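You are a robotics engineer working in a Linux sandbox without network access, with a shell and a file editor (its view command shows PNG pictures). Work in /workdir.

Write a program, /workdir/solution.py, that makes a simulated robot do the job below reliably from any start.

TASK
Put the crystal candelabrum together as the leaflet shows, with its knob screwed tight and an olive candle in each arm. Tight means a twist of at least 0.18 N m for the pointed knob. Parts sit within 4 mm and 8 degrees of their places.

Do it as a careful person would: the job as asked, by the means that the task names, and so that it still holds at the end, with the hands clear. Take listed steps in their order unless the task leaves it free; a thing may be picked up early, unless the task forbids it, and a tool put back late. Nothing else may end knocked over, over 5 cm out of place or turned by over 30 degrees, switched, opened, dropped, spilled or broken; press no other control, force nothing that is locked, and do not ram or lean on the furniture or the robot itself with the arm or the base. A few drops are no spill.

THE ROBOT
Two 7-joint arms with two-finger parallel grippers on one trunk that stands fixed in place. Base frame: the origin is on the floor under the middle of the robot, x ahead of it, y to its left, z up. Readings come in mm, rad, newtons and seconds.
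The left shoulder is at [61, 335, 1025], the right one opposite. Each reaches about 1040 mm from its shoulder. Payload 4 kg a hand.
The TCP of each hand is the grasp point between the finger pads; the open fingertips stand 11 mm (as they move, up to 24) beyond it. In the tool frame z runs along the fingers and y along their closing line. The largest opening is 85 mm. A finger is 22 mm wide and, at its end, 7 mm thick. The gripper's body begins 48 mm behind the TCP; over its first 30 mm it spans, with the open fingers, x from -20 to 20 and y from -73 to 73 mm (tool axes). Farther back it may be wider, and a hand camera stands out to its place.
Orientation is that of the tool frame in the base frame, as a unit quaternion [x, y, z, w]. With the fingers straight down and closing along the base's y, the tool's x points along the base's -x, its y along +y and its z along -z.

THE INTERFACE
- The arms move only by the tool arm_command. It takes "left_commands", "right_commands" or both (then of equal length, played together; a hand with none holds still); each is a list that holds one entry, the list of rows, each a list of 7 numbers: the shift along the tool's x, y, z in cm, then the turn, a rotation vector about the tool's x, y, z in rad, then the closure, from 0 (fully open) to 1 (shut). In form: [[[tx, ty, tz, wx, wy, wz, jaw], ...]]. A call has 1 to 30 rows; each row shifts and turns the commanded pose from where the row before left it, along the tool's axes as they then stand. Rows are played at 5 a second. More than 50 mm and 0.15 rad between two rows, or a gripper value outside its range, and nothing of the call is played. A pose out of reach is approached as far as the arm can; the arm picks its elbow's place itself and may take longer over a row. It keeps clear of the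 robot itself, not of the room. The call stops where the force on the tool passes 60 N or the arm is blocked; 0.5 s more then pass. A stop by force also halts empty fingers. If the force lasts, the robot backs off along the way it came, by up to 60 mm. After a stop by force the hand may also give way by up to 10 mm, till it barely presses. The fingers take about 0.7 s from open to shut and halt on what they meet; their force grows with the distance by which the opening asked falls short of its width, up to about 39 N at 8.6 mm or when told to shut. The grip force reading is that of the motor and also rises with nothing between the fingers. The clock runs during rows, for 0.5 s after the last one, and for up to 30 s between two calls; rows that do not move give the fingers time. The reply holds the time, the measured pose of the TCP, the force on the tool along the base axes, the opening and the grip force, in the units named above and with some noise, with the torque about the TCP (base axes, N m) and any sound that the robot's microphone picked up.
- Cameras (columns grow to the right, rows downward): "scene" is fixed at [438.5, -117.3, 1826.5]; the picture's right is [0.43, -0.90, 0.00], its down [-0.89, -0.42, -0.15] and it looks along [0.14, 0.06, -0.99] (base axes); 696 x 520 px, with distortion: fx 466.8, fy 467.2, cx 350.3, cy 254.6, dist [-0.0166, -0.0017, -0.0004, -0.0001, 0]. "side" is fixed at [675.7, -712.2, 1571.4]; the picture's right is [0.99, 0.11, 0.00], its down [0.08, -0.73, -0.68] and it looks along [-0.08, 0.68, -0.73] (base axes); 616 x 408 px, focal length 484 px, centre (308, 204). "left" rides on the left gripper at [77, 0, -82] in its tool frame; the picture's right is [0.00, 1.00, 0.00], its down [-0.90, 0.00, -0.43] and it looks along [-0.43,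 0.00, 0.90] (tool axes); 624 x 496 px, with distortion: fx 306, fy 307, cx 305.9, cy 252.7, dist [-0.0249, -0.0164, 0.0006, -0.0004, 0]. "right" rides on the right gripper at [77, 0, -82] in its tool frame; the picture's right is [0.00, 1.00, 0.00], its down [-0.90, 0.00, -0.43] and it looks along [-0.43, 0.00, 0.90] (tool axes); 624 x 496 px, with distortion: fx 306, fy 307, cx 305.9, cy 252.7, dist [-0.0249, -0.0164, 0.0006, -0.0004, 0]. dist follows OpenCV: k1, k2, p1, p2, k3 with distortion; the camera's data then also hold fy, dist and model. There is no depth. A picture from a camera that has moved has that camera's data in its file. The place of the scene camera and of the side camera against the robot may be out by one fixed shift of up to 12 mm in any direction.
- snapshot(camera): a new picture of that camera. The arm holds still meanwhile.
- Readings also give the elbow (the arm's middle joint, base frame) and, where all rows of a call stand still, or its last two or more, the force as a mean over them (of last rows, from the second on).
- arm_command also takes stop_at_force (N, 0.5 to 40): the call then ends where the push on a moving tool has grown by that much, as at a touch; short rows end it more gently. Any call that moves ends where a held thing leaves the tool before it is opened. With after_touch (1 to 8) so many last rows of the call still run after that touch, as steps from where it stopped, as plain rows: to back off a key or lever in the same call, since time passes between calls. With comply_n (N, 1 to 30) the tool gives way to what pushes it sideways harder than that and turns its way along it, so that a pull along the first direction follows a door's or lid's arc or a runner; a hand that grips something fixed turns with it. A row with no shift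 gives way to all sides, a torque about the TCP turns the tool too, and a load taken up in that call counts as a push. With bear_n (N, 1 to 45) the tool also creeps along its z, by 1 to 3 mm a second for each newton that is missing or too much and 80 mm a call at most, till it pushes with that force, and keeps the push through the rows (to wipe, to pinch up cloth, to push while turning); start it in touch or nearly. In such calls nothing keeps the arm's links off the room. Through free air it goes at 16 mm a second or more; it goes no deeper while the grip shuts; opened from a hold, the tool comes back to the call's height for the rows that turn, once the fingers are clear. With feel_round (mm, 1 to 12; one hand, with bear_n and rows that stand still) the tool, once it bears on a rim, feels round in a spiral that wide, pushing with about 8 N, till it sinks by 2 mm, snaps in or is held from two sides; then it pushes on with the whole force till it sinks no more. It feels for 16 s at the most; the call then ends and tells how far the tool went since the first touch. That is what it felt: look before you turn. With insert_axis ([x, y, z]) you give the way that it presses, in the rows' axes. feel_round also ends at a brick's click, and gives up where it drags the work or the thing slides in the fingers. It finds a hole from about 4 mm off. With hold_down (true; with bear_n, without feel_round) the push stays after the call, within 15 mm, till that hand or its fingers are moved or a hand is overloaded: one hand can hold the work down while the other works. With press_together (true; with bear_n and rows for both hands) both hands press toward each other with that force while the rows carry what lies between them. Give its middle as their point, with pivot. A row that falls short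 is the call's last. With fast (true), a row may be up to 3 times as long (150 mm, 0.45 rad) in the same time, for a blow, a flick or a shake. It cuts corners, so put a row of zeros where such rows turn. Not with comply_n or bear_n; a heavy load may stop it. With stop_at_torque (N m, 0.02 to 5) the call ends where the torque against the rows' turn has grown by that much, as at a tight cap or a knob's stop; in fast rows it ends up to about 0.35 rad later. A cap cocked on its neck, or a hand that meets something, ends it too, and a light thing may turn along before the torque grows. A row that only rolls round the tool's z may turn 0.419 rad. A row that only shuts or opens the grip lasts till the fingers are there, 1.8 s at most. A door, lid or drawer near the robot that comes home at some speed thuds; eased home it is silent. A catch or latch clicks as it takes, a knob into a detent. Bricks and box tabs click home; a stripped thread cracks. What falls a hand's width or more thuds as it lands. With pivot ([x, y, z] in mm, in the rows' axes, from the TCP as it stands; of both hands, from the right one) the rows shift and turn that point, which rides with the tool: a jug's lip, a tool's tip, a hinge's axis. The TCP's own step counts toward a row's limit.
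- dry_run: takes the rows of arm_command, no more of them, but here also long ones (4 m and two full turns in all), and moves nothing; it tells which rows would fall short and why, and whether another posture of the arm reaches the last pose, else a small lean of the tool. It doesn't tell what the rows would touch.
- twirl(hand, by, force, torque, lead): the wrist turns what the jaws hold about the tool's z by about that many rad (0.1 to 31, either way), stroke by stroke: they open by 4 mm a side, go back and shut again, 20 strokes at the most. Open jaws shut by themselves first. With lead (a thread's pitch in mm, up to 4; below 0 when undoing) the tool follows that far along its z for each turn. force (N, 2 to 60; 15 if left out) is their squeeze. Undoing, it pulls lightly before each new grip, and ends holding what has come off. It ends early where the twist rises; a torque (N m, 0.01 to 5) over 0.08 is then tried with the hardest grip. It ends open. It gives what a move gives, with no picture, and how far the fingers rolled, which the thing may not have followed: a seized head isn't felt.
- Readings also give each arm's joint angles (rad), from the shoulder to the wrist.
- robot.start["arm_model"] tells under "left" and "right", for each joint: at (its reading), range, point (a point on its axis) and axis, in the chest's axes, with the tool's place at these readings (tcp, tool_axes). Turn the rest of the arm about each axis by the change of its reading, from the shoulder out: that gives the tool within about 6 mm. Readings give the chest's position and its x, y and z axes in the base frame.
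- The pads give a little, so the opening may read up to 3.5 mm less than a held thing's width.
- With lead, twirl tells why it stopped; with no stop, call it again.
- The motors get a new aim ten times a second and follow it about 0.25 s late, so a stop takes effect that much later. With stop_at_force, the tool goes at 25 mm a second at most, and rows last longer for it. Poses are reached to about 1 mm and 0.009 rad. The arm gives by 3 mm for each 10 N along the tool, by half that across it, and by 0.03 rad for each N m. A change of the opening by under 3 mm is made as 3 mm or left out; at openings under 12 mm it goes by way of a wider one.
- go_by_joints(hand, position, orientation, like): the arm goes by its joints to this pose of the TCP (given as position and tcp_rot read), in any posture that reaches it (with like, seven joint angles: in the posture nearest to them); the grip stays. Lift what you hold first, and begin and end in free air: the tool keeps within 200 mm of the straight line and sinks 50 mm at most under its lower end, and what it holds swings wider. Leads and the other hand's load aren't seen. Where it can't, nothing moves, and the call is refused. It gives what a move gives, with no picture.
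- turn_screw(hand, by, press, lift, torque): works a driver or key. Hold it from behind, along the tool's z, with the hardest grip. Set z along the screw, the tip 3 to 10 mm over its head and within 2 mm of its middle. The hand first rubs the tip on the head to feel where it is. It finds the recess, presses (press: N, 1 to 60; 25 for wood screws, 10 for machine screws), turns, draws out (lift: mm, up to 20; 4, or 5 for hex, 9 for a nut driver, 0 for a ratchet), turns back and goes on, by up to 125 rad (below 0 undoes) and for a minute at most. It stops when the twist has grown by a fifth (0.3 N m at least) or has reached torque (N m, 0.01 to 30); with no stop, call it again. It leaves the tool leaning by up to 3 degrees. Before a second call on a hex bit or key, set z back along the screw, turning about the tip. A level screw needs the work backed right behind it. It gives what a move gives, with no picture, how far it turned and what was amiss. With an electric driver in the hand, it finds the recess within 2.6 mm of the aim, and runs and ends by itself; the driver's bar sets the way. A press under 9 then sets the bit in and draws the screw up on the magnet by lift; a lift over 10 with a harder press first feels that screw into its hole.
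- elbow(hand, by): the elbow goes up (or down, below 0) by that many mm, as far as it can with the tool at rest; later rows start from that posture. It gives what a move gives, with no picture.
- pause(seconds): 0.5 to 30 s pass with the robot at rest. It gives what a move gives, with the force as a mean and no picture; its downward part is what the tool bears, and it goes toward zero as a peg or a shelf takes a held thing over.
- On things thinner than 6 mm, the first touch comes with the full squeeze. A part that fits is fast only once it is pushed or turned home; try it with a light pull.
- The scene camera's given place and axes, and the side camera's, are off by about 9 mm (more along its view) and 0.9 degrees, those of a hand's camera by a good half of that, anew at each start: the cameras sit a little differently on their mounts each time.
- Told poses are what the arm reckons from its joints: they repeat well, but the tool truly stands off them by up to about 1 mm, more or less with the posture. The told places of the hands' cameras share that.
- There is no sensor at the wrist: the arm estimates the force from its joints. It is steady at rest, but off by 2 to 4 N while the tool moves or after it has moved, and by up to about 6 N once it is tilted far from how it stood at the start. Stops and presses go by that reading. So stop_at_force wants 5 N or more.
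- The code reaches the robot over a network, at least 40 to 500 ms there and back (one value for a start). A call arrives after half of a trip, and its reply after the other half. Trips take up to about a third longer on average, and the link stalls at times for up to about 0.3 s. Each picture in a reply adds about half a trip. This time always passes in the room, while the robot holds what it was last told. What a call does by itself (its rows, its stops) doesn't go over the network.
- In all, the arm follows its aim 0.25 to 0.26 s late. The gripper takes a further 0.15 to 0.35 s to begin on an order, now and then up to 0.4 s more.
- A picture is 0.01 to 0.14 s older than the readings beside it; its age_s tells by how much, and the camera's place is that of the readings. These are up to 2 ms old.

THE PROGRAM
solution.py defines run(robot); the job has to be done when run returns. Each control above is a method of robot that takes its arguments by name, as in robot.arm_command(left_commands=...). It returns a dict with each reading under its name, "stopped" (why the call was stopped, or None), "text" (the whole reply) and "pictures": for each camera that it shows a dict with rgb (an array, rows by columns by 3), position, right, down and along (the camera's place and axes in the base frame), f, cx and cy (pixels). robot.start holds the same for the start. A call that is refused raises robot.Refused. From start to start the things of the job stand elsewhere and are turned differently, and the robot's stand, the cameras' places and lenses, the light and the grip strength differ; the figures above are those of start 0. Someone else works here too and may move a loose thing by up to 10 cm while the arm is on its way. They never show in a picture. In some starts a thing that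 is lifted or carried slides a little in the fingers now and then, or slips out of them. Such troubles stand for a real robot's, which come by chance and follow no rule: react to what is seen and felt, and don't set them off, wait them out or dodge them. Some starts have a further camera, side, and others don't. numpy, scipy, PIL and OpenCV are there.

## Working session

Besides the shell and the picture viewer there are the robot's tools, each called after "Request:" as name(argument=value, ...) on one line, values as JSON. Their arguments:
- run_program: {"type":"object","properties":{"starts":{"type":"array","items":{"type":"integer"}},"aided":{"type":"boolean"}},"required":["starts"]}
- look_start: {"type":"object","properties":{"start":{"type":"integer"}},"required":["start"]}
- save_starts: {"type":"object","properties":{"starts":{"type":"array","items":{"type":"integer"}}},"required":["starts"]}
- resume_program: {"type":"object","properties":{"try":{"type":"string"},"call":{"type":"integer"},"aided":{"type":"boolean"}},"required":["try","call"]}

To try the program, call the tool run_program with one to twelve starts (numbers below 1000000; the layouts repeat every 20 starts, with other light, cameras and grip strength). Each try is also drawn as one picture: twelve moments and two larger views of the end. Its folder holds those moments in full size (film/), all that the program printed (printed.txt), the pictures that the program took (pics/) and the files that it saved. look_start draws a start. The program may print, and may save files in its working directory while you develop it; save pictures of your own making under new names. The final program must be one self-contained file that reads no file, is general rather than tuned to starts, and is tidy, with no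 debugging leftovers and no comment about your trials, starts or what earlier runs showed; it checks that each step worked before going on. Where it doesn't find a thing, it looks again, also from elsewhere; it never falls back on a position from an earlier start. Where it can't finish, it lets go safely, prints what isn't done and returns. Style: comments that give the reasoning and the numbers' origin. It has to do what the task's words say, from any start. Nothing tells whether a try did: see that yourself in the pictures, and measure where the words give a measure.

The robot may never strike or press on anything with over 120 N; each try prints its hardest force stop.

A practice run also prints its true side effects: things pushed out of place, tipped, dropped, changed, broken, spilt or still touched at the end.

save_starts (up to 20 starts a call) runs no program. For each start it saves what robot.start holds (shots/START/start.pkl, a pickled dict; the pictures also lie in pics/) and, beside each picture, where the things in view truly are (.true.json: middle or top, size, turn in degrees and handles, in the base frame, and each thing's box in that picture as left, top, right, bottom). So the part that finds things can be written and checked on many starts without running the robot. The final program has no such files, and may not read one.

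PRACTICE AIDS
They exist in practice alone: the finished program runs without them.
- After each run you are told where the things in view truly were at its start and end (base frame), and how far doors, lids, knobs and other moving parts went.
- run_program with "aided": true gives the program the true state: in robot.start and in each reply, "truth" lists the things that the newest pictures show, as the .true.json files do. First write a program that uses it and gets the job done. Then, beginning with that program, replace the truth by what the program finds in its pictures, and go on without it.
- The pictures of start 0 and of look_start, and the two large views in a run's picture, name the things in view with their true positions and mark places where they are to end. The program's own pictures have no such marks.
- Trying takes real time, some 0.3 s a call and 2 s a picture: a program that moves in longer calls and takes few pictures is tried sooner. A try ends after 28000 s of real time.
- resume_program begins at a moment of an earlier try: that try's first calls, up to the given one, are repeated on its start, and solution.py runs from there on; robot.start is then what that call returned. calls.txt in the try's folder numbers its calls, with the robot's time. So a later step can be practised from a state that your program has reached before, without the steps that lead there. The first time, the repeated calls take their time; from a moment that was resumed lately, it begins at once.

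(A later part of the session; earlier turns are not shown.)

```bash
cd /workdir; cat src/g_job.py
```

```text
# ---------------------------------------------------------------- moving one part

@dataclass(eq=False)
class Guide:
    """What the camera sees of a place: the base, the hub or a cup."""
    shape: Shape
    at: np.ndarray
    play: float  # mm by which it may stand off
    twist: float = 0.0  # and degrees


@dataclass(eq=False)
class Slot:
    kind: Kind
    guide: Guide
    offset: np.ndarray  # the seated part's pose in the guide's axes

    @property
    def seat(self):
        return self.guide.at @ self.offset


class Carry:
    """One part on its way from the table to its place."""

    ATTEMPTS = 8

    def __init__(self, bench, plan):
        self.bench, self.plan = bench, plan
        self.hand, self.thing, self.kind, self.grip = plan.hand, plan.thing, plan.thing.kind, plan.grip
        self.held = inverse(plan.grasp)  # the part's pose in the tool's axes
        self.clearest = 0.0  # the best edge score that the part has had in the fingers

    @property
    def part(self):
        return self.hand.at @ self.held

    @property
    def load(self):
        return apply(self.held, self.kind.shape.points)

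    @property
    def slid(self):
        """How much lower the part is thought to hang than when it was taken."""
        return (self.hand.at @ inverse(self.plan.grasp) - self.part)[2, 3]

    @property
    def away(self):
        """The level direction from the camera to the part."""
        return pose(yaw=tool_angles(self.hand.at)[0])[:3, 0]

    def tool_over(self, seat, height):
        return seat @ pose((0, 0, height)) @ self.plan.turn @ inverse(self.held)

    def over_thing(self):
        """Where the hand stops for a last look, with the fingers still clear of the part."""
        top = apply(self.thing.at, self.kind.shape.corners)[:, 2].max()
        return shifted(self.plan.pick, UP * max(50, top + 35 - self.plan.pick[2, 3]))

    def is_possible(self, seat):
        """Asks the robot whether the arm can go the whole way."""
        hand, relief, pick = self.hand, self.bench.relief(self.thing), self.plan.pick
        self.bench.use(hand)
        return hand.can_pass(self.bench.relief().route(hand, hand.at, self.over_thing()) + [pick]
                             + relief.route(hand, pick, self.tool_over(seat, -4), self.load))

    def take(self):
        hand, thing, kind, grip = self.hand, self.thing, self.kind, self.grip
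        hand.asked_gap = grip.opening
        self.bench.travel(hand, self.over_thing())
        view, others = hand.look(), self.bench.solids(thing)
        seen = locate_loose([view], kind, thing.at, others)
        if seen.score < 0.85:  # it may have been nudged, so that only some of its edges fit
            seen = max(seen, locate_loose([view], kind, thing.at, others, within=24), key=lambda t: t.score)
        if seen.score < 0.55 or np.linalg.norm(seen.middle - thing.middle) > 8:
            self.bench.loose.remove(thing)
            raise Mishap(f"the {kind.name} is not where it was")
        thing.at = seen.at
        pick = self.plan.pick
        if hand.push(hand.between(hand.at, pick, 5), 15) and hand.at[2, 3] > pick[2, 3] + 3:
            raise Mishap(f"the fingers met something on their way to the {kind.name}")
        point = apply(inverse(hand.at) @ thing.at, grip.point)
        hand.set_gap(0)
        if not hand.holds(grip):
            raise Mishap(f"the fingers closed to {hand.gap} mm, which is not the {kind.name}")
        # The pads centre the part between them and square it; along them it stays as it was seen.
        self.held = shifted(self.held, (point - apply(self.held, grip.point)) * (1, 0, 1))
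        self.bench.loose.remove(thing)
        hand.move(shifted(hand.at, 24 * UP), stride=8)  # gently off its pin or out of its block

    def sight_part(self, view):
        """Measures how the part sits in the fingers, and returns how well it shows there.

        It may have slid down or pitched between the pads; but the picture has to speak for that, the more clearly
        the larger it is. A slide of under 8 mm looks just like a shift along the pads, and is left to the touch."""
        if not self.hand.holds(self.grip):
            raise Mishap(f"the {self.kind.name} is no longer in the fingers")
        shape = self.kind.shape
        frame = pose(apply(self.part, self.grip.point), tool_angles(self.hand.at)[0])
        along = np.arange(-2, 2.1, 0.5)[:, None] * frame[:3, 0]

        def tried(slide, pitch):
            T = frame @ pose((0, 0, -slide), pitch=pitch) @ inverse(frame) @ self.part
            merit = edge_scores([view], shape, T, shifts=along) - 0.03 * np.linalg.norm(along, axis=1)
            return merit.max() - 0.15 * bool(slide) - 0.03 * abs(pitch), shifted(T, along[merit.argmax()])

        slide = pitch = 0
        for _ in range(2):
            slide = max({0, *np.arange(8, HOVER, 2), -self.slid * (self.slid > 3)}, key=lambda s: tried(s, pitch)[0])
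            pitch = max(range(-4, 5), key=lambda p: tried(slide, p)[0])
        spread = [0.5, 0.3, 1.0 if slide else 0.3, 0.3, 1.0, 0.6]
        self.held = inverse(self.hand.at) @ refine([view], shape, tried(slide, pitch)[1], spread, frame)
        return edge_scores([view], shape, self.part)[0]

    def sight_guide(self, view, guide):
        """Measures where the guide stands. Taken from the same picture as the part, both share the camera's errors."""
        behind = [t.solid for t in self.bench.placed if not overlap(guide.shape, guide.at, [t.solid])]
        at, score = locate([view], guide.shape, guide.at, guide.play, guide.twist, [1, 1, 0, 0, 0, guide.twist / 2],
                           behind + [(self.kind.shape, self.part)])
        if score > 0.25:
            guide.at = at

    def height_over(self, seat):
        return apply(inverse(seat), self.part[:3, 3])[2]

    def approach(self, T, way=UP):
        """Comes from that way to this pose of the tool; tells whether it got there without a touch.

        The joints lag by about 0.5 mm. So it goes in steps, all the same way and each from the pose as read, and the
        last only shifts the tool, so that the part's underside is right even if the tool's turn is not quite."""
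        hand = self.hand

        def error():
            return (T @ self.held - self.part)[:3, 3]

        for _ in range(2):
            for above in (8, 3, 0):
                aim = shifted(T, above * way) if above else shifted(hand.at, error())
                if hand.push(hand.between(hand.at, aim, 4 if above < 8 else 6) + [aim], 10):
                    return False
            if np.linalg.norm(error()[:2]) < 0.45:
                break
        return True

    def lower(self, seat, force, end):
        """Slides the part down toward its seat till it touches; slowly where a touch is likely."""
        mouth, height, poses = self.kind.travel, self.height_over(seat), [self.hand.at]
        while height > end:
            stride = 1.0 if height > mouth - 3 else 2.0 if height < 9 else 5.0
            height -= stride
            poses.append(shifted(poses[-1], -stride * seat[:3, 2]))
        return len(poses) > 1 and self.hand.push(poses[1:], force)

    def settle(self, seat):
        """Lowers the part as far as it goes. A stop well inside may be mere friction, and gets a firmer push.

        The arm gives by about a millimetre for each newton, so the way has to end far below the seat."""
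        for force in (6, 6, 10):
            self.lower(seat, force, end=-14)
            if not 2.5 < self.height_over(seat) < self.kind.travel - 6:
                return

    def is_in(self, seat):
        """Whether the part has stopped at its seat, or at least well inside even if it has not slid at all."""
        height = self.height_over(seat)
        return self.hand.holds(self.grip) and -8 < height < max(3, min(0.6 * self.kind.travel, 15) - self.slid)

    def lookout(self, seat, attempt):
        """Where the hand stops to look at the part and its place. Rings and candles stop beside their cup, as they
        would hide its mouth, and arms stay clear of the small bead. Each new attempt has another background, lest an
        edge in it mislead twice."""
        T = self.tool_over(seat, self.kind.travel + HOVER)
        away = pose(yaw=tool_angles(T)[0])[:3, 0]
        T = shifted(T, {RING: 32 * away, CANDLE: 16 * away, ARM: 13 * seat[:3, 0]}.get(self.kind, 0))
        T = shifted(T, (attempt > 0) * apply(pose(yaw=40 + 100 * attempt), 12 * away))
        points = np.vstack([gripper_points(self.grip.width), self.load])
        return shifted(T, UP * max(0, self.bench.relief().lift(apply(T, points), 2) + 15))

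    def aim(self, seat, attempt):
        """Twice the seat itself. After that the sighting is evidently off, and the attempts go round it."""
        return seat if attempt < 2 else shifted(seat, 1.3 * self.kind.room * pose(yaw=137.5 * attempt)[:3, 0])

    def enter(self, slot, attempt):
        seat = self.aim(slot.seat, attempt)
        if self.approach(self.tool_over(seat, self.kind.travel + 3)):
            self.settle(seat)
            # Feeling round suits the firm stem only: it drags loose arms along, and twists rings in the fingers.
            if slot.guide.shape is BASE and self.height_over(seat) > 3 and (attempt or self.kind is KNOB):
                self.hand.feel(-seat[:3, 2])
                if self.height_over(seat) > 3:
                    self.settle(seat)

    def insert(self, slot):
        hand, kind = self.hand, self.kind
        self.bench.travel(hand, self.lookout(slot.seat, 0), self.load)
        for attempt in range(self.ATTEMPTS):
            view = hand.look()
            clarity = self.sight_part(view)
            self.clearest = max(clarity, self.clearest)
            if clarity < 0.5 * self.clearest:
                raise Mishap(f"the {kind.name} has twisted in the fingers")
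            self.sight_guide(view, slot.guide)
            self.enter(slot, attempt)
            if self.is_in(slot.seat):
                return
            early = self.height_over(slot.seat) - kind.travel
            if early > 2:  # it has touched too soon, so it hangs that much lower than it seemed to
                self.held = inverse(hand.at) @ shifted(self.part, -min(early, 15) * UP)
            hand.move(shifted(hand.at, (kind.travel + 8 - self.height_over(slot.seat)) * slot.seat[:3, 2]),
                      self.lookout(slot.seat, attempt + 1), stride=10)
        raise Mishap(f"the {kind.name} does not go into its place")

    def let_go(self):
        self.hand.set_gap(self.grip.opening)
        top = apply(self.part, self.kind.shape.corners)[:, 2].max()
        self.hand.move(shifted(self.hand.at, UP * max(50, top + 35 - self.hand.at[2, 3])), stride=20)

    def put_aside(self):
        """Lays the part on the open mat, the same way up as it lay. An arm can't stand there, and is tilted over."""
        _, tilt, lean = tool_angles(self.thing.at @ inverse(self.held))
        T = tool_pose((0, 0, 0), 0, 50 if self.kind is ARM and self.thing.on_stand else tilt, lean)
        load, relief = apply(T, self.load), self.bench.relief()
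        T = shifted(T, -np.r_[load[:, :2].mean(axis=0), load[:, 2].min()])
        for at in (spot @ T for spot in self.bench.spots(self.thing.middle)):
            if self.hand.strain(at) < 1 and relief.is_open(apply(at, self.load)) and not relief.crowding(at, self.grip):
                return self.lay_down(at)
        raise Mishap("there is no room on the mat")

    def lay_down(self, T):
        """Sets the part down on the table, with the tool at about this pose."""
        self.bench.travel(self.hand, shifted(T, 30 * UP), self.load)
        self.hand.push(self.hand.between(self.hand.at, shifted(T, -4 * UP), 2), 6)
        self.thing.at = self.part
        self.bench.loose.append(self.thing)
        self.let_go()


class LeaningCarry(Carry):
    """For a part with under half a millimetre of room, which is finer than the arm moves. It goes in as by hand:
    leaning, so that the low edge of its foot dips into the mouth, slides up to the wall, and is straightened there."""

    LEAN = 8.0  # degrees; it would wedge at about 15

    def leaning(self, seat, toward, height, lean):
        """The tool's pose with the foot so high over the mouth."""
        T = self.tool_over(seat, self.kind.travel + height)
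        return about(apply(T, self.held[:3, 3]), step([0, 0, 0, *lean * np.cross(UP, toward)])) @ T

    def lean_in(self, seat, toward, path, way=UP):
        """The foot comes down on the first point of the path, and slides along the others till it drops in.

        Aiming 2.5 mm under the touch presses with about 3 N; more would twist the part in the fingers. The paths
        end well beyond the mouth, since friction in the joints makes the foot lag by up to 4 mm."""
        mouth, lean = self.kind.travel, self.LEAN
        first, *stages = (shifted(seat, offset) for offset in path)
        if not self.approach(self.leaning(first, toward, 3, lean), way):
            return
        self.lower(seat, 5, end=mouth - 10)
        touch = self.height_over(seat) - mouth
        aim = self.leaning(first, toward, touch, lean)
        for stage in stages if touch > -4 else ():
            start, aim = aim, self.leaning(stage, toward, touch - 2.5, lean)
            if self.hand.push([aim, aim], 8, start):
                aim = None
            if aim is None or self.height_over(seat) < mouth + touch - 1.2:
                break
        reached = shifted(seat, (self.part - seat)[:3, 3] * (1, 1, 0))
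        self.hand.push([self.leaning(shifted(reached, 0.5 * (s - 1) * toward), toward, touch - 4.5 + 2 * s, lean * s)
                        for s in (0.8, 0.6, 0.4, 0.2, 0, 0)], 6, aim)
        if self.height_over(seat) < mouth + touch - 3:
            self.settle(seat)


class CandleCarry(LeaningCarry):
    def enter(self, slot, attempt):
        if attempt % 4 == 0:  # the cup gives way a little, so a straight push mostly does
            super().enter(slot, attempt)
        else:
            self.lean_in(self.aim(slot.seat, attempt - 1), self.away, np.outer((-1.2, 0.4, 1.2, 2.2), self.away))


class ArmCarry(LeaningCarry):
    PATH = np.array([(-0.8, -1.8, 0), (1, 0.5, 0), (2.4, 1.6, 0), (3.8, 2.2, 0), (5.2, 2.4, 0)])  # outward, sideways

    def enter(self, slot, attempt):
        """The small bead reaches to the edge of the slot, so the tenon comes from outside, an outer corner first."""
        seat = self.aim(slot.seat, attempt)
        sides = [seat[:3, :3] * (1, sign, 1) for sign in (-1, 1)]
        axes = min(sides, key=lambda axes: self.hand.extension(self.leaning(seat, axes[:, 1], 0, self.LEAN)))
        self.lean_in(seat, axes @ (0.6, 0.8, 0), self.PATH @ axes.T, way=axes @ (0.4, 0, 1))

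    def is_in(self, seat):
        """Held so far from its tenon, an arm can swing aside instead of stopping the hand; a picture tells."""
        if not super().is_in(seat):
            return False
        shifts = lattice(*[(-1.5, 0, 1.5)] * 3).reshape(-1, 3)
        behind = [t.solid for t in self.bench.placed]
        return edge_scores([self.hand.look()], ARM.shape, self.part, behind, shifts).max() > 0.65 * self.clearest


# ---------------------------------------------------------------- the job

class Job:
    def __init__(self, robot):
        self.robot, self.bench = robot, Bench(robot)
        self.carry = None

    def choose(self, things, seat, fitting=True):
        for plan in itertools.islice(plans(self.bench, things, seat, fitting), 40):
            carry = {ARM: ArmCarry, CANDLE: CandleCarry}.get(plan.thing.kind, Carry)(self.bench, plan)
            if carry.is_possible(seat):
                return carry
        return None

    def open_places(self, thing, seat):
        """Poses of rest on the open mat, nearest first, in which the part is easy to take for its seat."""
        bench, kind, relief = self.bench, thing.kind, self.bench.relief(thing)
        rest = kind.rest(np.argmax([T[2, :3] @ thing.at[2, :3] for T in (kind.laid, *kind.fallen)]))
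        for spot in bench.spots(thing.middle):
            at = spot @ rest
            if at[0, 2] < 0.1 and relief.is_open(apply(at, kind.shape.points)):  # the hand will lean toward its top
                plan = next(plans(bench, [Thing(kind, at)], seat), None)
                if plan and relief.crowding(plan.pick, plan.grip) + plan.hand.strain(plan.pick) < 1:
                    yield at

    def rearrange(self, things, seat):
        """Moves a part that can't be taken as it lies to a place where it can."""
        for thing in things:
            if not thing.on_stand and any(plans(self.bench, [thing], thing.at, fitting=False)):
                for at in itertools.islice(self.open_places(thing, seat), 25):
                    self.carry = self.choose([thing], at, fitting=False)
                    if self.carry:
                        self.carry.take()
                        self.carry.lay_down(at @ inverse(self.carry.held))
                        return

    def bring(self, slot):
        """Takes the handiest part of the slot's kind and seats it there."""
        things = [t for t in self.bench.loose if t.kind is slot.kind]
        if not things:
            raise Mishap(f"no loose {slot.kind.name} is to be seen")
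        self.carry = self.choose(things, slot.seat)
        if not self.carry:
            self.rearrange(things, slot.seat)
            self.carry = self.choose(things, slot.seat)
        if not self.carry:
            raise Mishap(f"no {slot.kind.name} can be taken as it lies")
        self.carry.take()
        self.carry.insert(slot)

    def rescue(self):
        """After a mishap: a part that is still held is laid down, and the hand opens and rises."""
        carry, hand = self.carry, self.bench.busy
        self.carry = None
        if carry and hand.holds(carry.grip):
            try:
                return carry.put_aside()
            except Mishap as mishap:
                print("while laying it down:", mishap)
        if hand.asked_gap == 0:
            hand.set_gap(min(hand.gap + 25, FULL_GAP))
        hand.play(hand.between(hand.at, shifted(hand.at, 60 * UP), 15))

    def shows(self, views, thing):
        """Whether the pictures show this part within 3 mm of where it belongs."""
        kind, behind = thing.kind, self.bench.solids(thing)
        turn = kind.period / 2 if kind in (KNOB, RING) else 0
        at, score = locate(views, kind.shape, thing.at, 3, turn, [1, 1, 0, 0, 0, 1], behind)
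        return score > 0.45 * kind.sharpness and np.linalg.norm(at[:3, 3] - thing.at[:3, 3]) < 3.5

    def tighten(self, knob):
        """Screws the knob down till it turns no further under a twist well over the 0.18 N m asked for."""
        bench, hand, grip = self.bench, self.bench.busy, KNOB.grip
        if not hand.holds(grip) or hand.at[2, 2] > -0.999:  # twirling needs the fingers straight over it
            hand.set_gap(grip.opening)
            grasps = [knob.at @ grasp_of(knob.at, grip, yaw, 0, bench.level) for yaw in grip.flats]
            grasp = min(grasps, key=lambda T: abs(hand.angles(T)[0] - hand.mid_yaw(T)))
            bench.travel(hand, shifted(grasp, 50 * UP))
            hand.push(hand.between(hand.at, grasp, 4), 10)
        for call in range(10):
            # The thread takes three calls. If there is still no end after five, the pads may be slipping at 0.3 N m.
            reply = self.robot.twirl(hand=hand.side, by=31, force=20, torque=0.3 if call < 5 else 0.22, lead=1.0)
            if "torque asked" in (hand.read(reply) or "") and abs(reply["fingers rolled"]) < 0.3:
                knob.at = pose((*knob.at[:2, 3], bench.level + 146), tool_angles(hand.at)[0] + grip.flats[0])
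                return
        raise Mishap("the knob does not get tight")

    def fill(self, slot):
        """Puts a part into the slot, and returns it."""
        bench, kind, seated = self.bench, slot.kind, None
        for attempt in range(6):
            try:
                if attempt:
                    bench.survey()
                    # A part that is nowhere else may have dropped into its place.
                    thing = seated or Thing(kind, slot.seat)
                    if bench.missing(kind) and (seated or self.shows(closest(bench.views, thing.middle, 4), thing)):
                        bench.placed.append(thing)
                        if kind is KNOB:
                            self.tighten(thing)
                        return thing
                seated = None
                self.bring(slot)
                carry, self.carry = self.carry, None
                sag = pose(pitch=2 * (kind is ARM))  # by the play of its tenon
                thing = seated = Thing(kind, slot.seat @ carry.plan.turn @ sag)
                if kind is KNOB:
                    self.tighten(thing)
                carry.let_go()
                if not self.shows([carry.hand.look()], thing):
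                    raise Mishap(f"the {kind.name} does not show in its place")
                bench.placed.append(thing)
                return thing
            except (Mishap, self.robot.Refused) as mishap:
                print(f"{kind.name}: {mishap}")
                self.rescue()
        raise Mishap(f"gave up on the {kind.name}")

    def fill_all(self, slots):
        """Fills like slots. The one farthest out comes first, while there is most choice of parts and most room."""
        parts = np.mean([t.middle for t in self.bench.loose if t.kind is slots[0].kind] or [np.zeros(3)], axis=0)
        slots = sorted(slots, key=lambda s: 2 * s.seat[0, 3] + np.linalg.norm(s.seat[:3, 3] - parts), reverse=True)
        return [self.fill(slot) for slot in slots]

    def build(self):
        self.bench.explore()
        base = Guide(BASE, self.bench.base, play=0)
        # The heights follow from the dome's top and the parts' lengths; the knob first sits 6 mm higher, on its thread.
        stack = {kind: self.fill(Slot(kind, base, pose((0, 0, height))))
                 for kind, height in ((LARGE_BEAD, 36), (HUB, 88), (SMALL_BEAD, 110), (KNOB, 152))}
        hub = Guide(HUB.shape, stack[HUB].at, play=1.5, twist=4)
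        arms = self.fill_all([Slot(ARM, hub, pose(yaw=yaw) @ pose((SLOT_RADIUS, 0, 22 - ARM.travel)))
                              for yaw in (0, 90, 180, 270)])
        cups = [Guide(CUP, arm.at @ pose((CUP_RADIUS, 0, 0)), play=4.5) for arm in arms]
        self.fill_all([Slot(RING, cup, pose((0, 0, FLANGE))) for cup in cups])
        self.fill_all([Slot(CANDLE, cup, pose((0, 0, CUP_FLOOR))) for cup in cups])


def run(robot):
    job = Job(robot)
    try:
        job.build()
        print("done: the candelabrum is together")
    except (Mishap, robot.Refused) as mishap:
        left = {kind.name: kind.count - sum(t.kind is kind for t in job.bench.placed) for kind in KINDS}
        print(f"stopped: {mishap}; not in place:", ", ".join(f"{n} {name}" for name, n in left.items() if n))
    try:
        job.bench.use(None)
    except (Mishap, robot.Refused) as mishap:
        print("while parking the hands:", mishap)
```

```bash
cd /workdir; ls runs | tail -12; cat my/hook.py | head -120; cat my/rig.py; cat my/exp3.py; cat my/ed.py
```

```text
020_start50
020_start51
020_start52
020_start53
021_start54
021_start55
021_start56
021_start57
021_start58
021_start59
022_start59
023_start59


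# ---- practice logging
import sys, pickle, time as _time, traceback
np.set_printoptions(suppress=True, precision=1, linewidth=200)
LOG = open('log.txt', 'w'); REC = []; CALLS = []; ST = {'t': 0, 'n': 0, 'pic': 0, 'rep': None}
def log(*a): print('%4d %5.0f' % (ST['n'], ST['t']), *a, file=LOG, flush=True)
class Spy:
    def __init__(s, r): s.r = r; s.start = r.start; s.Refused = r.Refused; ST['t'] = r.start.get('time', 0)
    def __getattr__(s, name):
        def f(**kw):
            rep = getattr(s.r, name)(**kw); ST['n'] += 1; ST['t'] = rep.get('time', ST['t'])
            if name not in ('snapshot', 'dry_run'): ST['rep'] = rep
            CALLS.append((ST['n'], name, kw, {k: v for k, v in rep.items() if k != 'pictures'}))
            if name == 'dry_run':
                if 'short' in rep['text']: log('   dry', rep['text'][:140])
            elif name != 'snapshot':
                extra = [l for l in rep['text'].split('\n') if not l.startswith(('left', 'right', 'time', 'chest', 'stopped', 'truth'))]
                if (rep['stopped'] and 'stop_at_force' not in kw) or extra: log('   !', name, rep['stopped'], str(extra)[:300])
            return rep
        return f
def _wrap(cls, name, after):
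    old = getattr(cls, name)
    def new(self, *a, **k):
        t = _time.process_time(); out = old(self, *a, **k); after(self, out, _time.process_time() - t, *a, **k); return out
    setattr(cls, name, new)
def ang(T): return Rotation.from_matrix(T[:3, :3]).as_euler('ZYX', degrees=True)
def F(h): return np.array(ST['rep'][h.side + '_force'])
def j7(h): return round(np.degrees(ST['rep'][h.side + '_joint angles'][6]))
def _look(h, v, t):
    ST['pic'] += 1; ST['view'] = v
    REC.append(dict(n=ST['n'], side=h.side, tool=v.tool.copy(), gap=v.gap, mount=h.mount, told=h.told_mount, items=[], tag=''))
    v.rec = REC[-1]
def note(tag, *items):
    REC[-1]['tag'] += tag + ' '; REC[-1]['items'] += [(n, T.copy()) for n, T in items]
def gname(g): return 'base' if g.shape is BASE else 'cup' if g.shape is CUP else 'hub'
_wrap(Hand, 'look', _look)
def _stock(b, out, t, fallen):
    log('stock %.1fs' % t, 'base', b.base[:3, 3], round(heading(b.base[:, 0]), 2), 'off', b.hands[0].offset, 'mat', b.mat.min(0), b.mat.max(0), 'missing', {k.name: b.missing(k) for k in KINDS if b.missing(k)})
    log('     ', '; '.join('%s %s %s s%.2f' % (x.kind.name, x.middle.round(), 'LYING' if x.at[2, 2] < .8 else '', x.score) for x in b.loose))
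    for v in b.views: v.rec.update(tool=v.tool.copy(), mount=v.hand.mount, tag='survey', items=[(x.kind.name, x.at.copy()) for x in b.loose + b.placed] + [('base', b.base)])
_wrap(Bench, 'take_stock', _stock)
def _choose(j, c, t, things, seat, fitting=True):
    if c: log('PLAN %.1fs' % t, c.kind.name, '' if fitting else 'MOVE', c.grip.point, c.hand.side, 'from', c.thing.middle.round(), c.hand.angles(c.thing.at @ c.plan.grasp), 'to', seat[:3, 3].round(), c.hand.angles(c.tool_over(seat, 0)))
    else: log('NO PLAN %.1fs' % t, things[0].kind.name)
_wrap(Job, 'choose', _choose)
_ll = locate_loose
def locate_loose(views, kind, T, behind=(), within=6):
    x = _ll(views, kind, T, behind, within)
    if len(behind) and sys._getframe(1).f_code.co_name == 'take': note('pre', (kind.name, x.at)); log('  pre d', x.at[:3, 3] - T[:3, 3], ang(x.at), 's%.2f' % x.score, 'j7', j7(views[0].hand))
    return x
_wrap(Carry, 'take', lambda c, o, t: log('  took gap', c.hand.gap, 'grip', ST['rep'][c.hand.side + '_gripper_force'], 'held', (c.held @ c.plan.grasp)[:3, 3]))
_sp, _sg = Carry.sight_part, Carry.sight_guide
def sight_part(c, v):
    p0 = c.part; out = _sp(c, v); v.rec['prior'] = p0
    log('  part d', c.part[:3, 3] - p0[:3, 3], ang(c.part @ inverse(p0)), 's%.2f' % edge_scores([v], c.kind.shape, c.part)[0], 'j7', j7(c.hand)); return out
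def sight_guide(c, v, guide):
    g0 = guide.at; ST['guide'] = guide; _sg(c, v, guide); note('sight', (c.kind.name, c.part), (gname(guide), guide.at))
    log('  guide d', guide.at[:3, 3] - g0[:3, 3], guide.at[:3, 3], 'yaw %.1f' % heading(guide.at[:, 0]), 's%.2f' % ST['loc'][1])
Carry.sight_part, Carry.sight_guide = sight_part, sight_guide
_wrap(Carry, 'approach', lambda c, o, t, T, *a: log('  aim', o, (c.part - T @ c.held)[:3, 3], ang(c.hand.at @ inverse(T))))
_wrap(Carry, 'lower', lambda c, o, t, seat, *a, **k: log('  lower', o, apply(inverse(seat), c.part[:3, 3]), 'F', F(c.hand)))
_wrap(Carry, 'lay_down', lambda c, o, t, T: log('  laid', c.thing.middle))
def _isin(c, o, t, seat):
    if hasattr(ST['view'], 'rec') and ST['view'].rec['n'] == ST['n']:
        note('isin', ('arm', c.part)); sh = lattice(*[(-1.5, 0, 1.5)] * 3).reshape(-1, 3)
        log('  is_in', o, 'ratio %.2f' % (edge_scores([ST['view']], ARM.shape, c.part, [t.solid for t in c.bench.placed], sh).max() / c.clearest))
_wrap(ArmCarry, 'is_in', _isin)
_li, _push = LeaningCarry.lean_in, Hand.push
def lean_in(c, seat, toward, *a, **k):
    def push(h, poses, force, start=None):
        o = _push(h, poses, force, start)
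        if sys._getframe(1).f_code.co_name == 'lean_in': log('    lean', o, apply(inverse(seat), c.part[:3, 3]), 'F', F(h) @ seat[:3, :3], 'gap', h.gap)
        return o
    Hand.push = push; log('   toward', toward @ seat[:3, :3])
    try: _li(c, seat, toward, *a, **k)
    finally: Hand.push = _push
LeaningCarry.lean_in = lean_in
_wrap(Hand, 'feel', lambda h, o, t, *a: log('  feel', h.at[:3, 3], F(h)))
_loc = locate
def locate(*a, **k):
    ST['loc'] = _loc(*a, **k); return ST['loc']
def _shows(j, o, t, views, thing):
    note('placed', (thing.kind.name, ST['loc'][0])); log('  shows', o, ST['loc'][0][:3, 3] - thing.at[:3, 3], 's%.2f' % (ST['loc'][1] / thing.kind.sharpness))
_wrap(Job, 'shows', _shows)
_wrap(Job, 'tighten', lambda j, o, t, k: log('  tight', j.bench.busy.at[:3, 3]))
_rescue = Job.rescue
def rescue(j):
    log('MISHAP', traceback.format_exc().strip().split('\n')[-1]); ST['mis'] = ST.get('mis', 0) + 1
    if ST['mis'] > ST.get('cap', 8): raise RuntimeError('too many mishaps')
    return _rescue(j)
Job.rescue = rescue
_fill = Job.fill
def fill(j, slot):
    with open('state_%03d.pkl' % ST['n'], 'wb') as f:
        b = j.bench; pickle.dump(dict(kind=slot.kind.name, base=b.base, mat=b.mat, hands=[(h.told_mount, h.mount, h.offset) for h in b.hands], busy=b.hands.index(b.busy),
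            loose=[(x.kind.name, x.at) for x in b.loose], placed=[(x.kind.name, x.at) for x in b.placed], stands=[('BLOCK' if S is BLOCK else 'PIN' if S is PIN else 'PEG', T) for S, T in b.stands]), f)
    return _fill(j, slot)
Job.fill = fill
_run = run
def run(robot):
    try: _run(Spy(robot))
    finally:
        pickle.dump(REC, open('rec.pkl', 'wb')); pickle.dump(CALLS, open('replies.pkl', 'wb')); log('end')


# ---- resume rig
def load_job(robot, run, n):
    s = pickle.load(open(f'/workdir/runs/{run}/state_{n:03d}.pkl', 'rb')); K = {k.name: k for k in KINDS}
    rep = robot.pause(seconds=0.5); j = Job.__new__(Job); j.robot = robot; j.carry = None
    b = j.bench = Bench.__new__(Bench); b.hands = []
    for side, (told, mount, off) in zip(('right', 'left'), s['hands']):
        h = Hand.__new__(Hand); h.robot, h.side, h.sign = robot, side, 1 if side == 'left' else -1
        h.shoulder = np.add(rep['chest position'], (61, 335 * h.sign, 0)); h.offset = off; h.read(rep); h.asked_gap = h.gap
        h.mount, h.told_mount, h.calibrated = mount, told, True; b.hands.append(h)
    b.busy = b.hands[s['busy']]; b.base = s['base']; b.mat = s['mat']; b.level = b.base[2, 3]; b.reliefs = {}; b.views = []; b.variations = itertools.cycle(VARIATIONS)
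    b.loose = [Thing(K[k], T) for k, T in s['loose']]; b.placed = [Thing(K[k], T) for k, T in s['placed']]; b.stands = [(BLOCK, T) if not isinstance(T, tuple) else (globals()[T[0]], T[1]) for T in s['stands']]
    return j
def hub_slots(j):
    hub = Guide(HUB.shape, [t for t in j.bench.placed if t.kind is HUB][0].at, play=1.5, twist=4)
    S = [Slot(ARM, hub, pose(yaw=yaw) @ pose((SLOT_RADIUS, 0, 22 - ARM.travel))) for yaw in (0, 90, 180, 270)]
    return {round(heading(s.seat[:, 0]) / 90) % 4 * 90: s for s in S}
_take = Carry.take
def take_high(c, by):
    g = c.plan.grasp; c.plan.grasp = shifted(g, by * UP); c.held = inverse(c.plan.grasp)
    try: c.take()
    finally: c.held = c.held @ c.plan.grasp @ inverse(g) if False else shifted(c.held, (inverse(g) - inverse(c.plan.grasp))[:3, 3]); c.plan.grasp = g
def _run(robot):
    j = load_job(robot, '021_start59', 137); b = j.bench; slot = hub_slots(j)[180]
    for _ in range(2):
        c = j.carry = j.choose([t for t in b.loose if t.kind is ARM and t.middle[0] > 720], slot.seat); hand = c.hand
        try: take_high(c, 15); break
        except Mishap as m: log('MISHAP', m); j.rescue(); b.loose += [] if c.thing in b.loose else [c.thing]
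    b.travel(hand, c.lookout(slot.seat, 0), c.load)
    for k, off in enumerate(((0, 0), (0, 0), (-0.7, 0), (0, 0.7), (0, -0.7), (0.7, 0))):
        v = hand.look(); c.clearest = max(c.clearest, c.sight_part(v)); c.sight_guide(v, slot.guide)
        log('TRIAL', off, 'slid %.1f' % c.slid, 'twist', ang(c.plan.grasp @ c.held))
        s2 = Slot(ARM, Guide(HUB.shape, slot.guide.at, 1), slot.offset @ pose((*off, 0)))
        c.enter(s2, 0); log('RESULT', c.is_in(slot.seat))
        hand.move(shifted(hand.at, (ARM.travel + 8 - c.height_over(slot.seat)) * UP), c.lookout(slot.seat, k % 2 * k), stride=10)
    c.put_aside(); b.survey(); b.use(None)
def edit(p,*pairs):
    p='/workdir/'+p; s=open(p).read()
    for a,b in pairs:
        if isinstance(a,tuple):
            i=s.index(a[0]); j=s.index(a[1],i) if a[1] else len(s); s=s[:i]+b+s[j:]
        else:
            assert s.count(a)==1,(p,a,s.count(a)); s=s.replace(a,b)
    open(p,'w').write(s)
```

```bash
cd /workdir; wc -l runs/023_start59/log.txt; cut -c1-170 runs/023_start59/log.txt | head -110; cat my/t50.py; cat my/st.py; cat my/t51.py
```

```text
41 runs/023_start59/log.txt
   2   516 PLAN 0.2s arm  (65.6, 0, 58) left from [752. 252. 785.] [156.8   9.   -2.5] to [583.  -9. 835.] [67.5 10.   0. ]
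   4   519   pre d [-1.4 -0.1  0. ] [-89.5   2.7  -0. ] s1.13 j7 5
   8   528   took gap 19.5 grip 22.5 held [-0.   0.   0.4]
  10   533   part d [ -0.1  -1.2 -13.6] [-0.3 -0.1 -0.1] s0.56 j7 60
  10   533   guide d [ 1.2 -0.3  0. ] [605.5  -9.1 832.1] yaw -0.5 s0.61
  10   533 TRIAL (0, 0) slid 14.0 twist [-0.3  0.1  0.1]
  10   533    toward [ 0.6 -0.8  0. ]
  16   542   aim True [-0.6 -0.4 -0.1] [-0.2 -0.2  0.1]
  17   544   lower True [ 1.2  1.9 19.8] F [-1.8 -0.4 -0.3]
  18   545     lean False [ 0.9 -0.  19.4] F [1.  1.8 1. ] gap 19.5
  19   546     lean False [ 2.6 -1.1 17.3] F [-0.1  1.  -2.3] gap 19.5
  20   548     lean False [ 2.7 -0.  15.3] F [ 0.7  0.4 -1.8] gap 19.5
  21   551   lower True [ 3.   0.8 -1. ] F [-0.8  0.6  1.3]
  22   551   is_in True ratio 0.91
  22   551 RESULT True
  24   554   part d [0.8 0.3 0.4] [ 0.5 -0.4 -0.5] s0.54 j7 62
  24   554   guide d [0.4 0.2 0. ] [605.9  -8.9 832.1] yaw -0.2 s0.60
  24   554 TRIAL (0, 0) slid 13.6 twist [0.2 0.5 0.6]
  24   554    toward [ 0.6 -0.8  0. ]
  27   559   aim True [-0.1  0.1 -0.4] [0.3 0.  0.1]
  28   561   lower True [-0.2  1.6 21.1] F [-0.9 -1.3 -0.2]
  29   562     lean False [ 1.  -1.9 18.8] F [1.6 0.2 0.5] gap 19.1
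  30   564     lean False [ 1.3 -1.9 15.9] F [ 1.1 -0.9 -0.9] gap 19.1
  31   566   lower True [ 1.9 -0.9 -0.3] F [-1.  -0.4  0. ]
  32   566   is_in True ratio 1.03
  32   566 RESULT True
  34   570   part d [-0.3 -2.7  0.1] [-0.2  0.1 -2.1] s0.59 j7 61
  34   570   guide d [ 0.3 -0.2  0. ] [606.2  -9.1 832.1] yaw -0.3 s0.64
  34   570 TRIAL (-0.7, 0) slid 13.5 twist [0.1 0.4 2.7]
  34   570    toward [ 0.6 -0.8  0. ]
  37   575   aim True [-0.1 -0.   0.6] [-0.   0.2  0.1]
  38   576   lower True [-0.9  1.8 23.1] F [-2.6 -0.6  1.4]
  39   578     lean False [ 0.4 -1.  21.4] F [ 0.2  1.4 -0.2] gap 19.1
  40   580     lean True [ 0.8 -1.7 18.1] F [ 1.3 -0.3 -1.1] gap 19.1
  41   582   lower True [ 1.5 -2.6  7.7] F [-1.4 -1.3  0.1]
  42   583   lower True [ 0.9 -2.8  8. ] F [-2.6 -2.2 -0.4]
  43   585   lower True [ 2.4 -1.2  0.3] F [-4.3 -1.7  1. ]
  44   585   is_in True ratio 0.96
  44   585 RESULT True
  45   588    ! arm_command stopped in row 5 (left hand): the held thing left the tool; the commanded pose is now the measured one []
  45   588 end
from dev import *
import collections
rng=np.random.default_rng(0); S=collections.defaultdict(list)
for run in sorted(glob.glob('runs/021*'))+sorted(glob.glob('runs/017*'))[:3]:
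    for r in records(run[5:]):
        if r['tag'].startswith('sight') and len(r['items'])==2:
            v=view_of(r); (k,P),(g,G)=r['items']; play,tw={'base':(0,0),'hub':(1.5,4),'cup':(4.5,0)}[g]
            def sc(T): return locate([v],SHAPES[g],T,play,tw,[1,1,0,0,0,tw/2],[(SHAPES[k],P)])[1]
            S[g,k,'true'].append(sc(G))
            for d in (10,25):
                a=rng.uniform(0,7); S[g,k,d].append(sc(shifted(G,(d*np.cos(a),d*np.sin(a),0))))
for k,v in S.items(): print(k,len(v),np.percentile(v,[0,10,50,90,100]))
"""a Bench from a saved state, without robot"""
from dev import *
def bench_of(run,n):
    s=pickle.load(open(os.path.join('/workdir/runs',run,f'state_{n:03d}.pkl'),'rb')); b=Bench.__new__(Bench); b.hands=[]
    for side,(told,mount,off) in zip(('right','left'),s['hands']):
        h=Hand.__new__(Hand); h.side=side; h.sign=1 if side=='left' else -1; h.shoulder=np.array([61,335*h.sign,1025.]); h.at=mirrored(h,*PARKED); h.winding=h.sign*100; b.hands.append(h)
    b.busy=b.hands[s['busy']]; b.base=s['base']; b.mat=s['mat']; b.level=b.base[2,3]; b.reliefs={}
    b.loose=[Thing(KIND[k],T) for k,T in s['loose']]; b.placed=[Thing(KIND[k],T) for k,T in s['placed']]; b.stands=[(BLOCK,T) if not isinstance(T,tuple) else (globals()[T[0]],T[1]) for T in s['stands']]
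    return b
"""survey cases with fallen parts"""
from st import *
def case(run,which=-1):
    R=[r for r in records(run) if r['tag'].startswith('survey')]
    groups=[]
    for r in R:
        if groups and r['n']-groups[-1][-1]['n']<6 and len(groups[-1])<(14 if len(groups)==1 else 8): groups[-1].append(r)
        else: groups.append([r])
    g=groups[which]; fs=sorted(glob.glob(f'/workdir/runs/{run}/state_*.pkl')); n=max(int(f[-7:-4]) for f in fs if int(f[-7:-4])<g[0]['n'])
    b=bench_of(run,n); b.views=[view_of(r) for r in g]
    P={id(t):t for t in b.placed}; items=[(k,T) for k,T in g[0]['items'] if k!='base']
    b.found=[Thing(KIND[k],T) for k,T in items if not any(np.allclose(T,t.at) for t in b.placed)]
    return b,len(groups)
if __name__=='__main__':
    for run in sys.argv[1:]:
        b,n=case(run); print(run,n,[v.rec['n'] for v in b.views],len(b.found),len(b.placed),len(b.stands))
```

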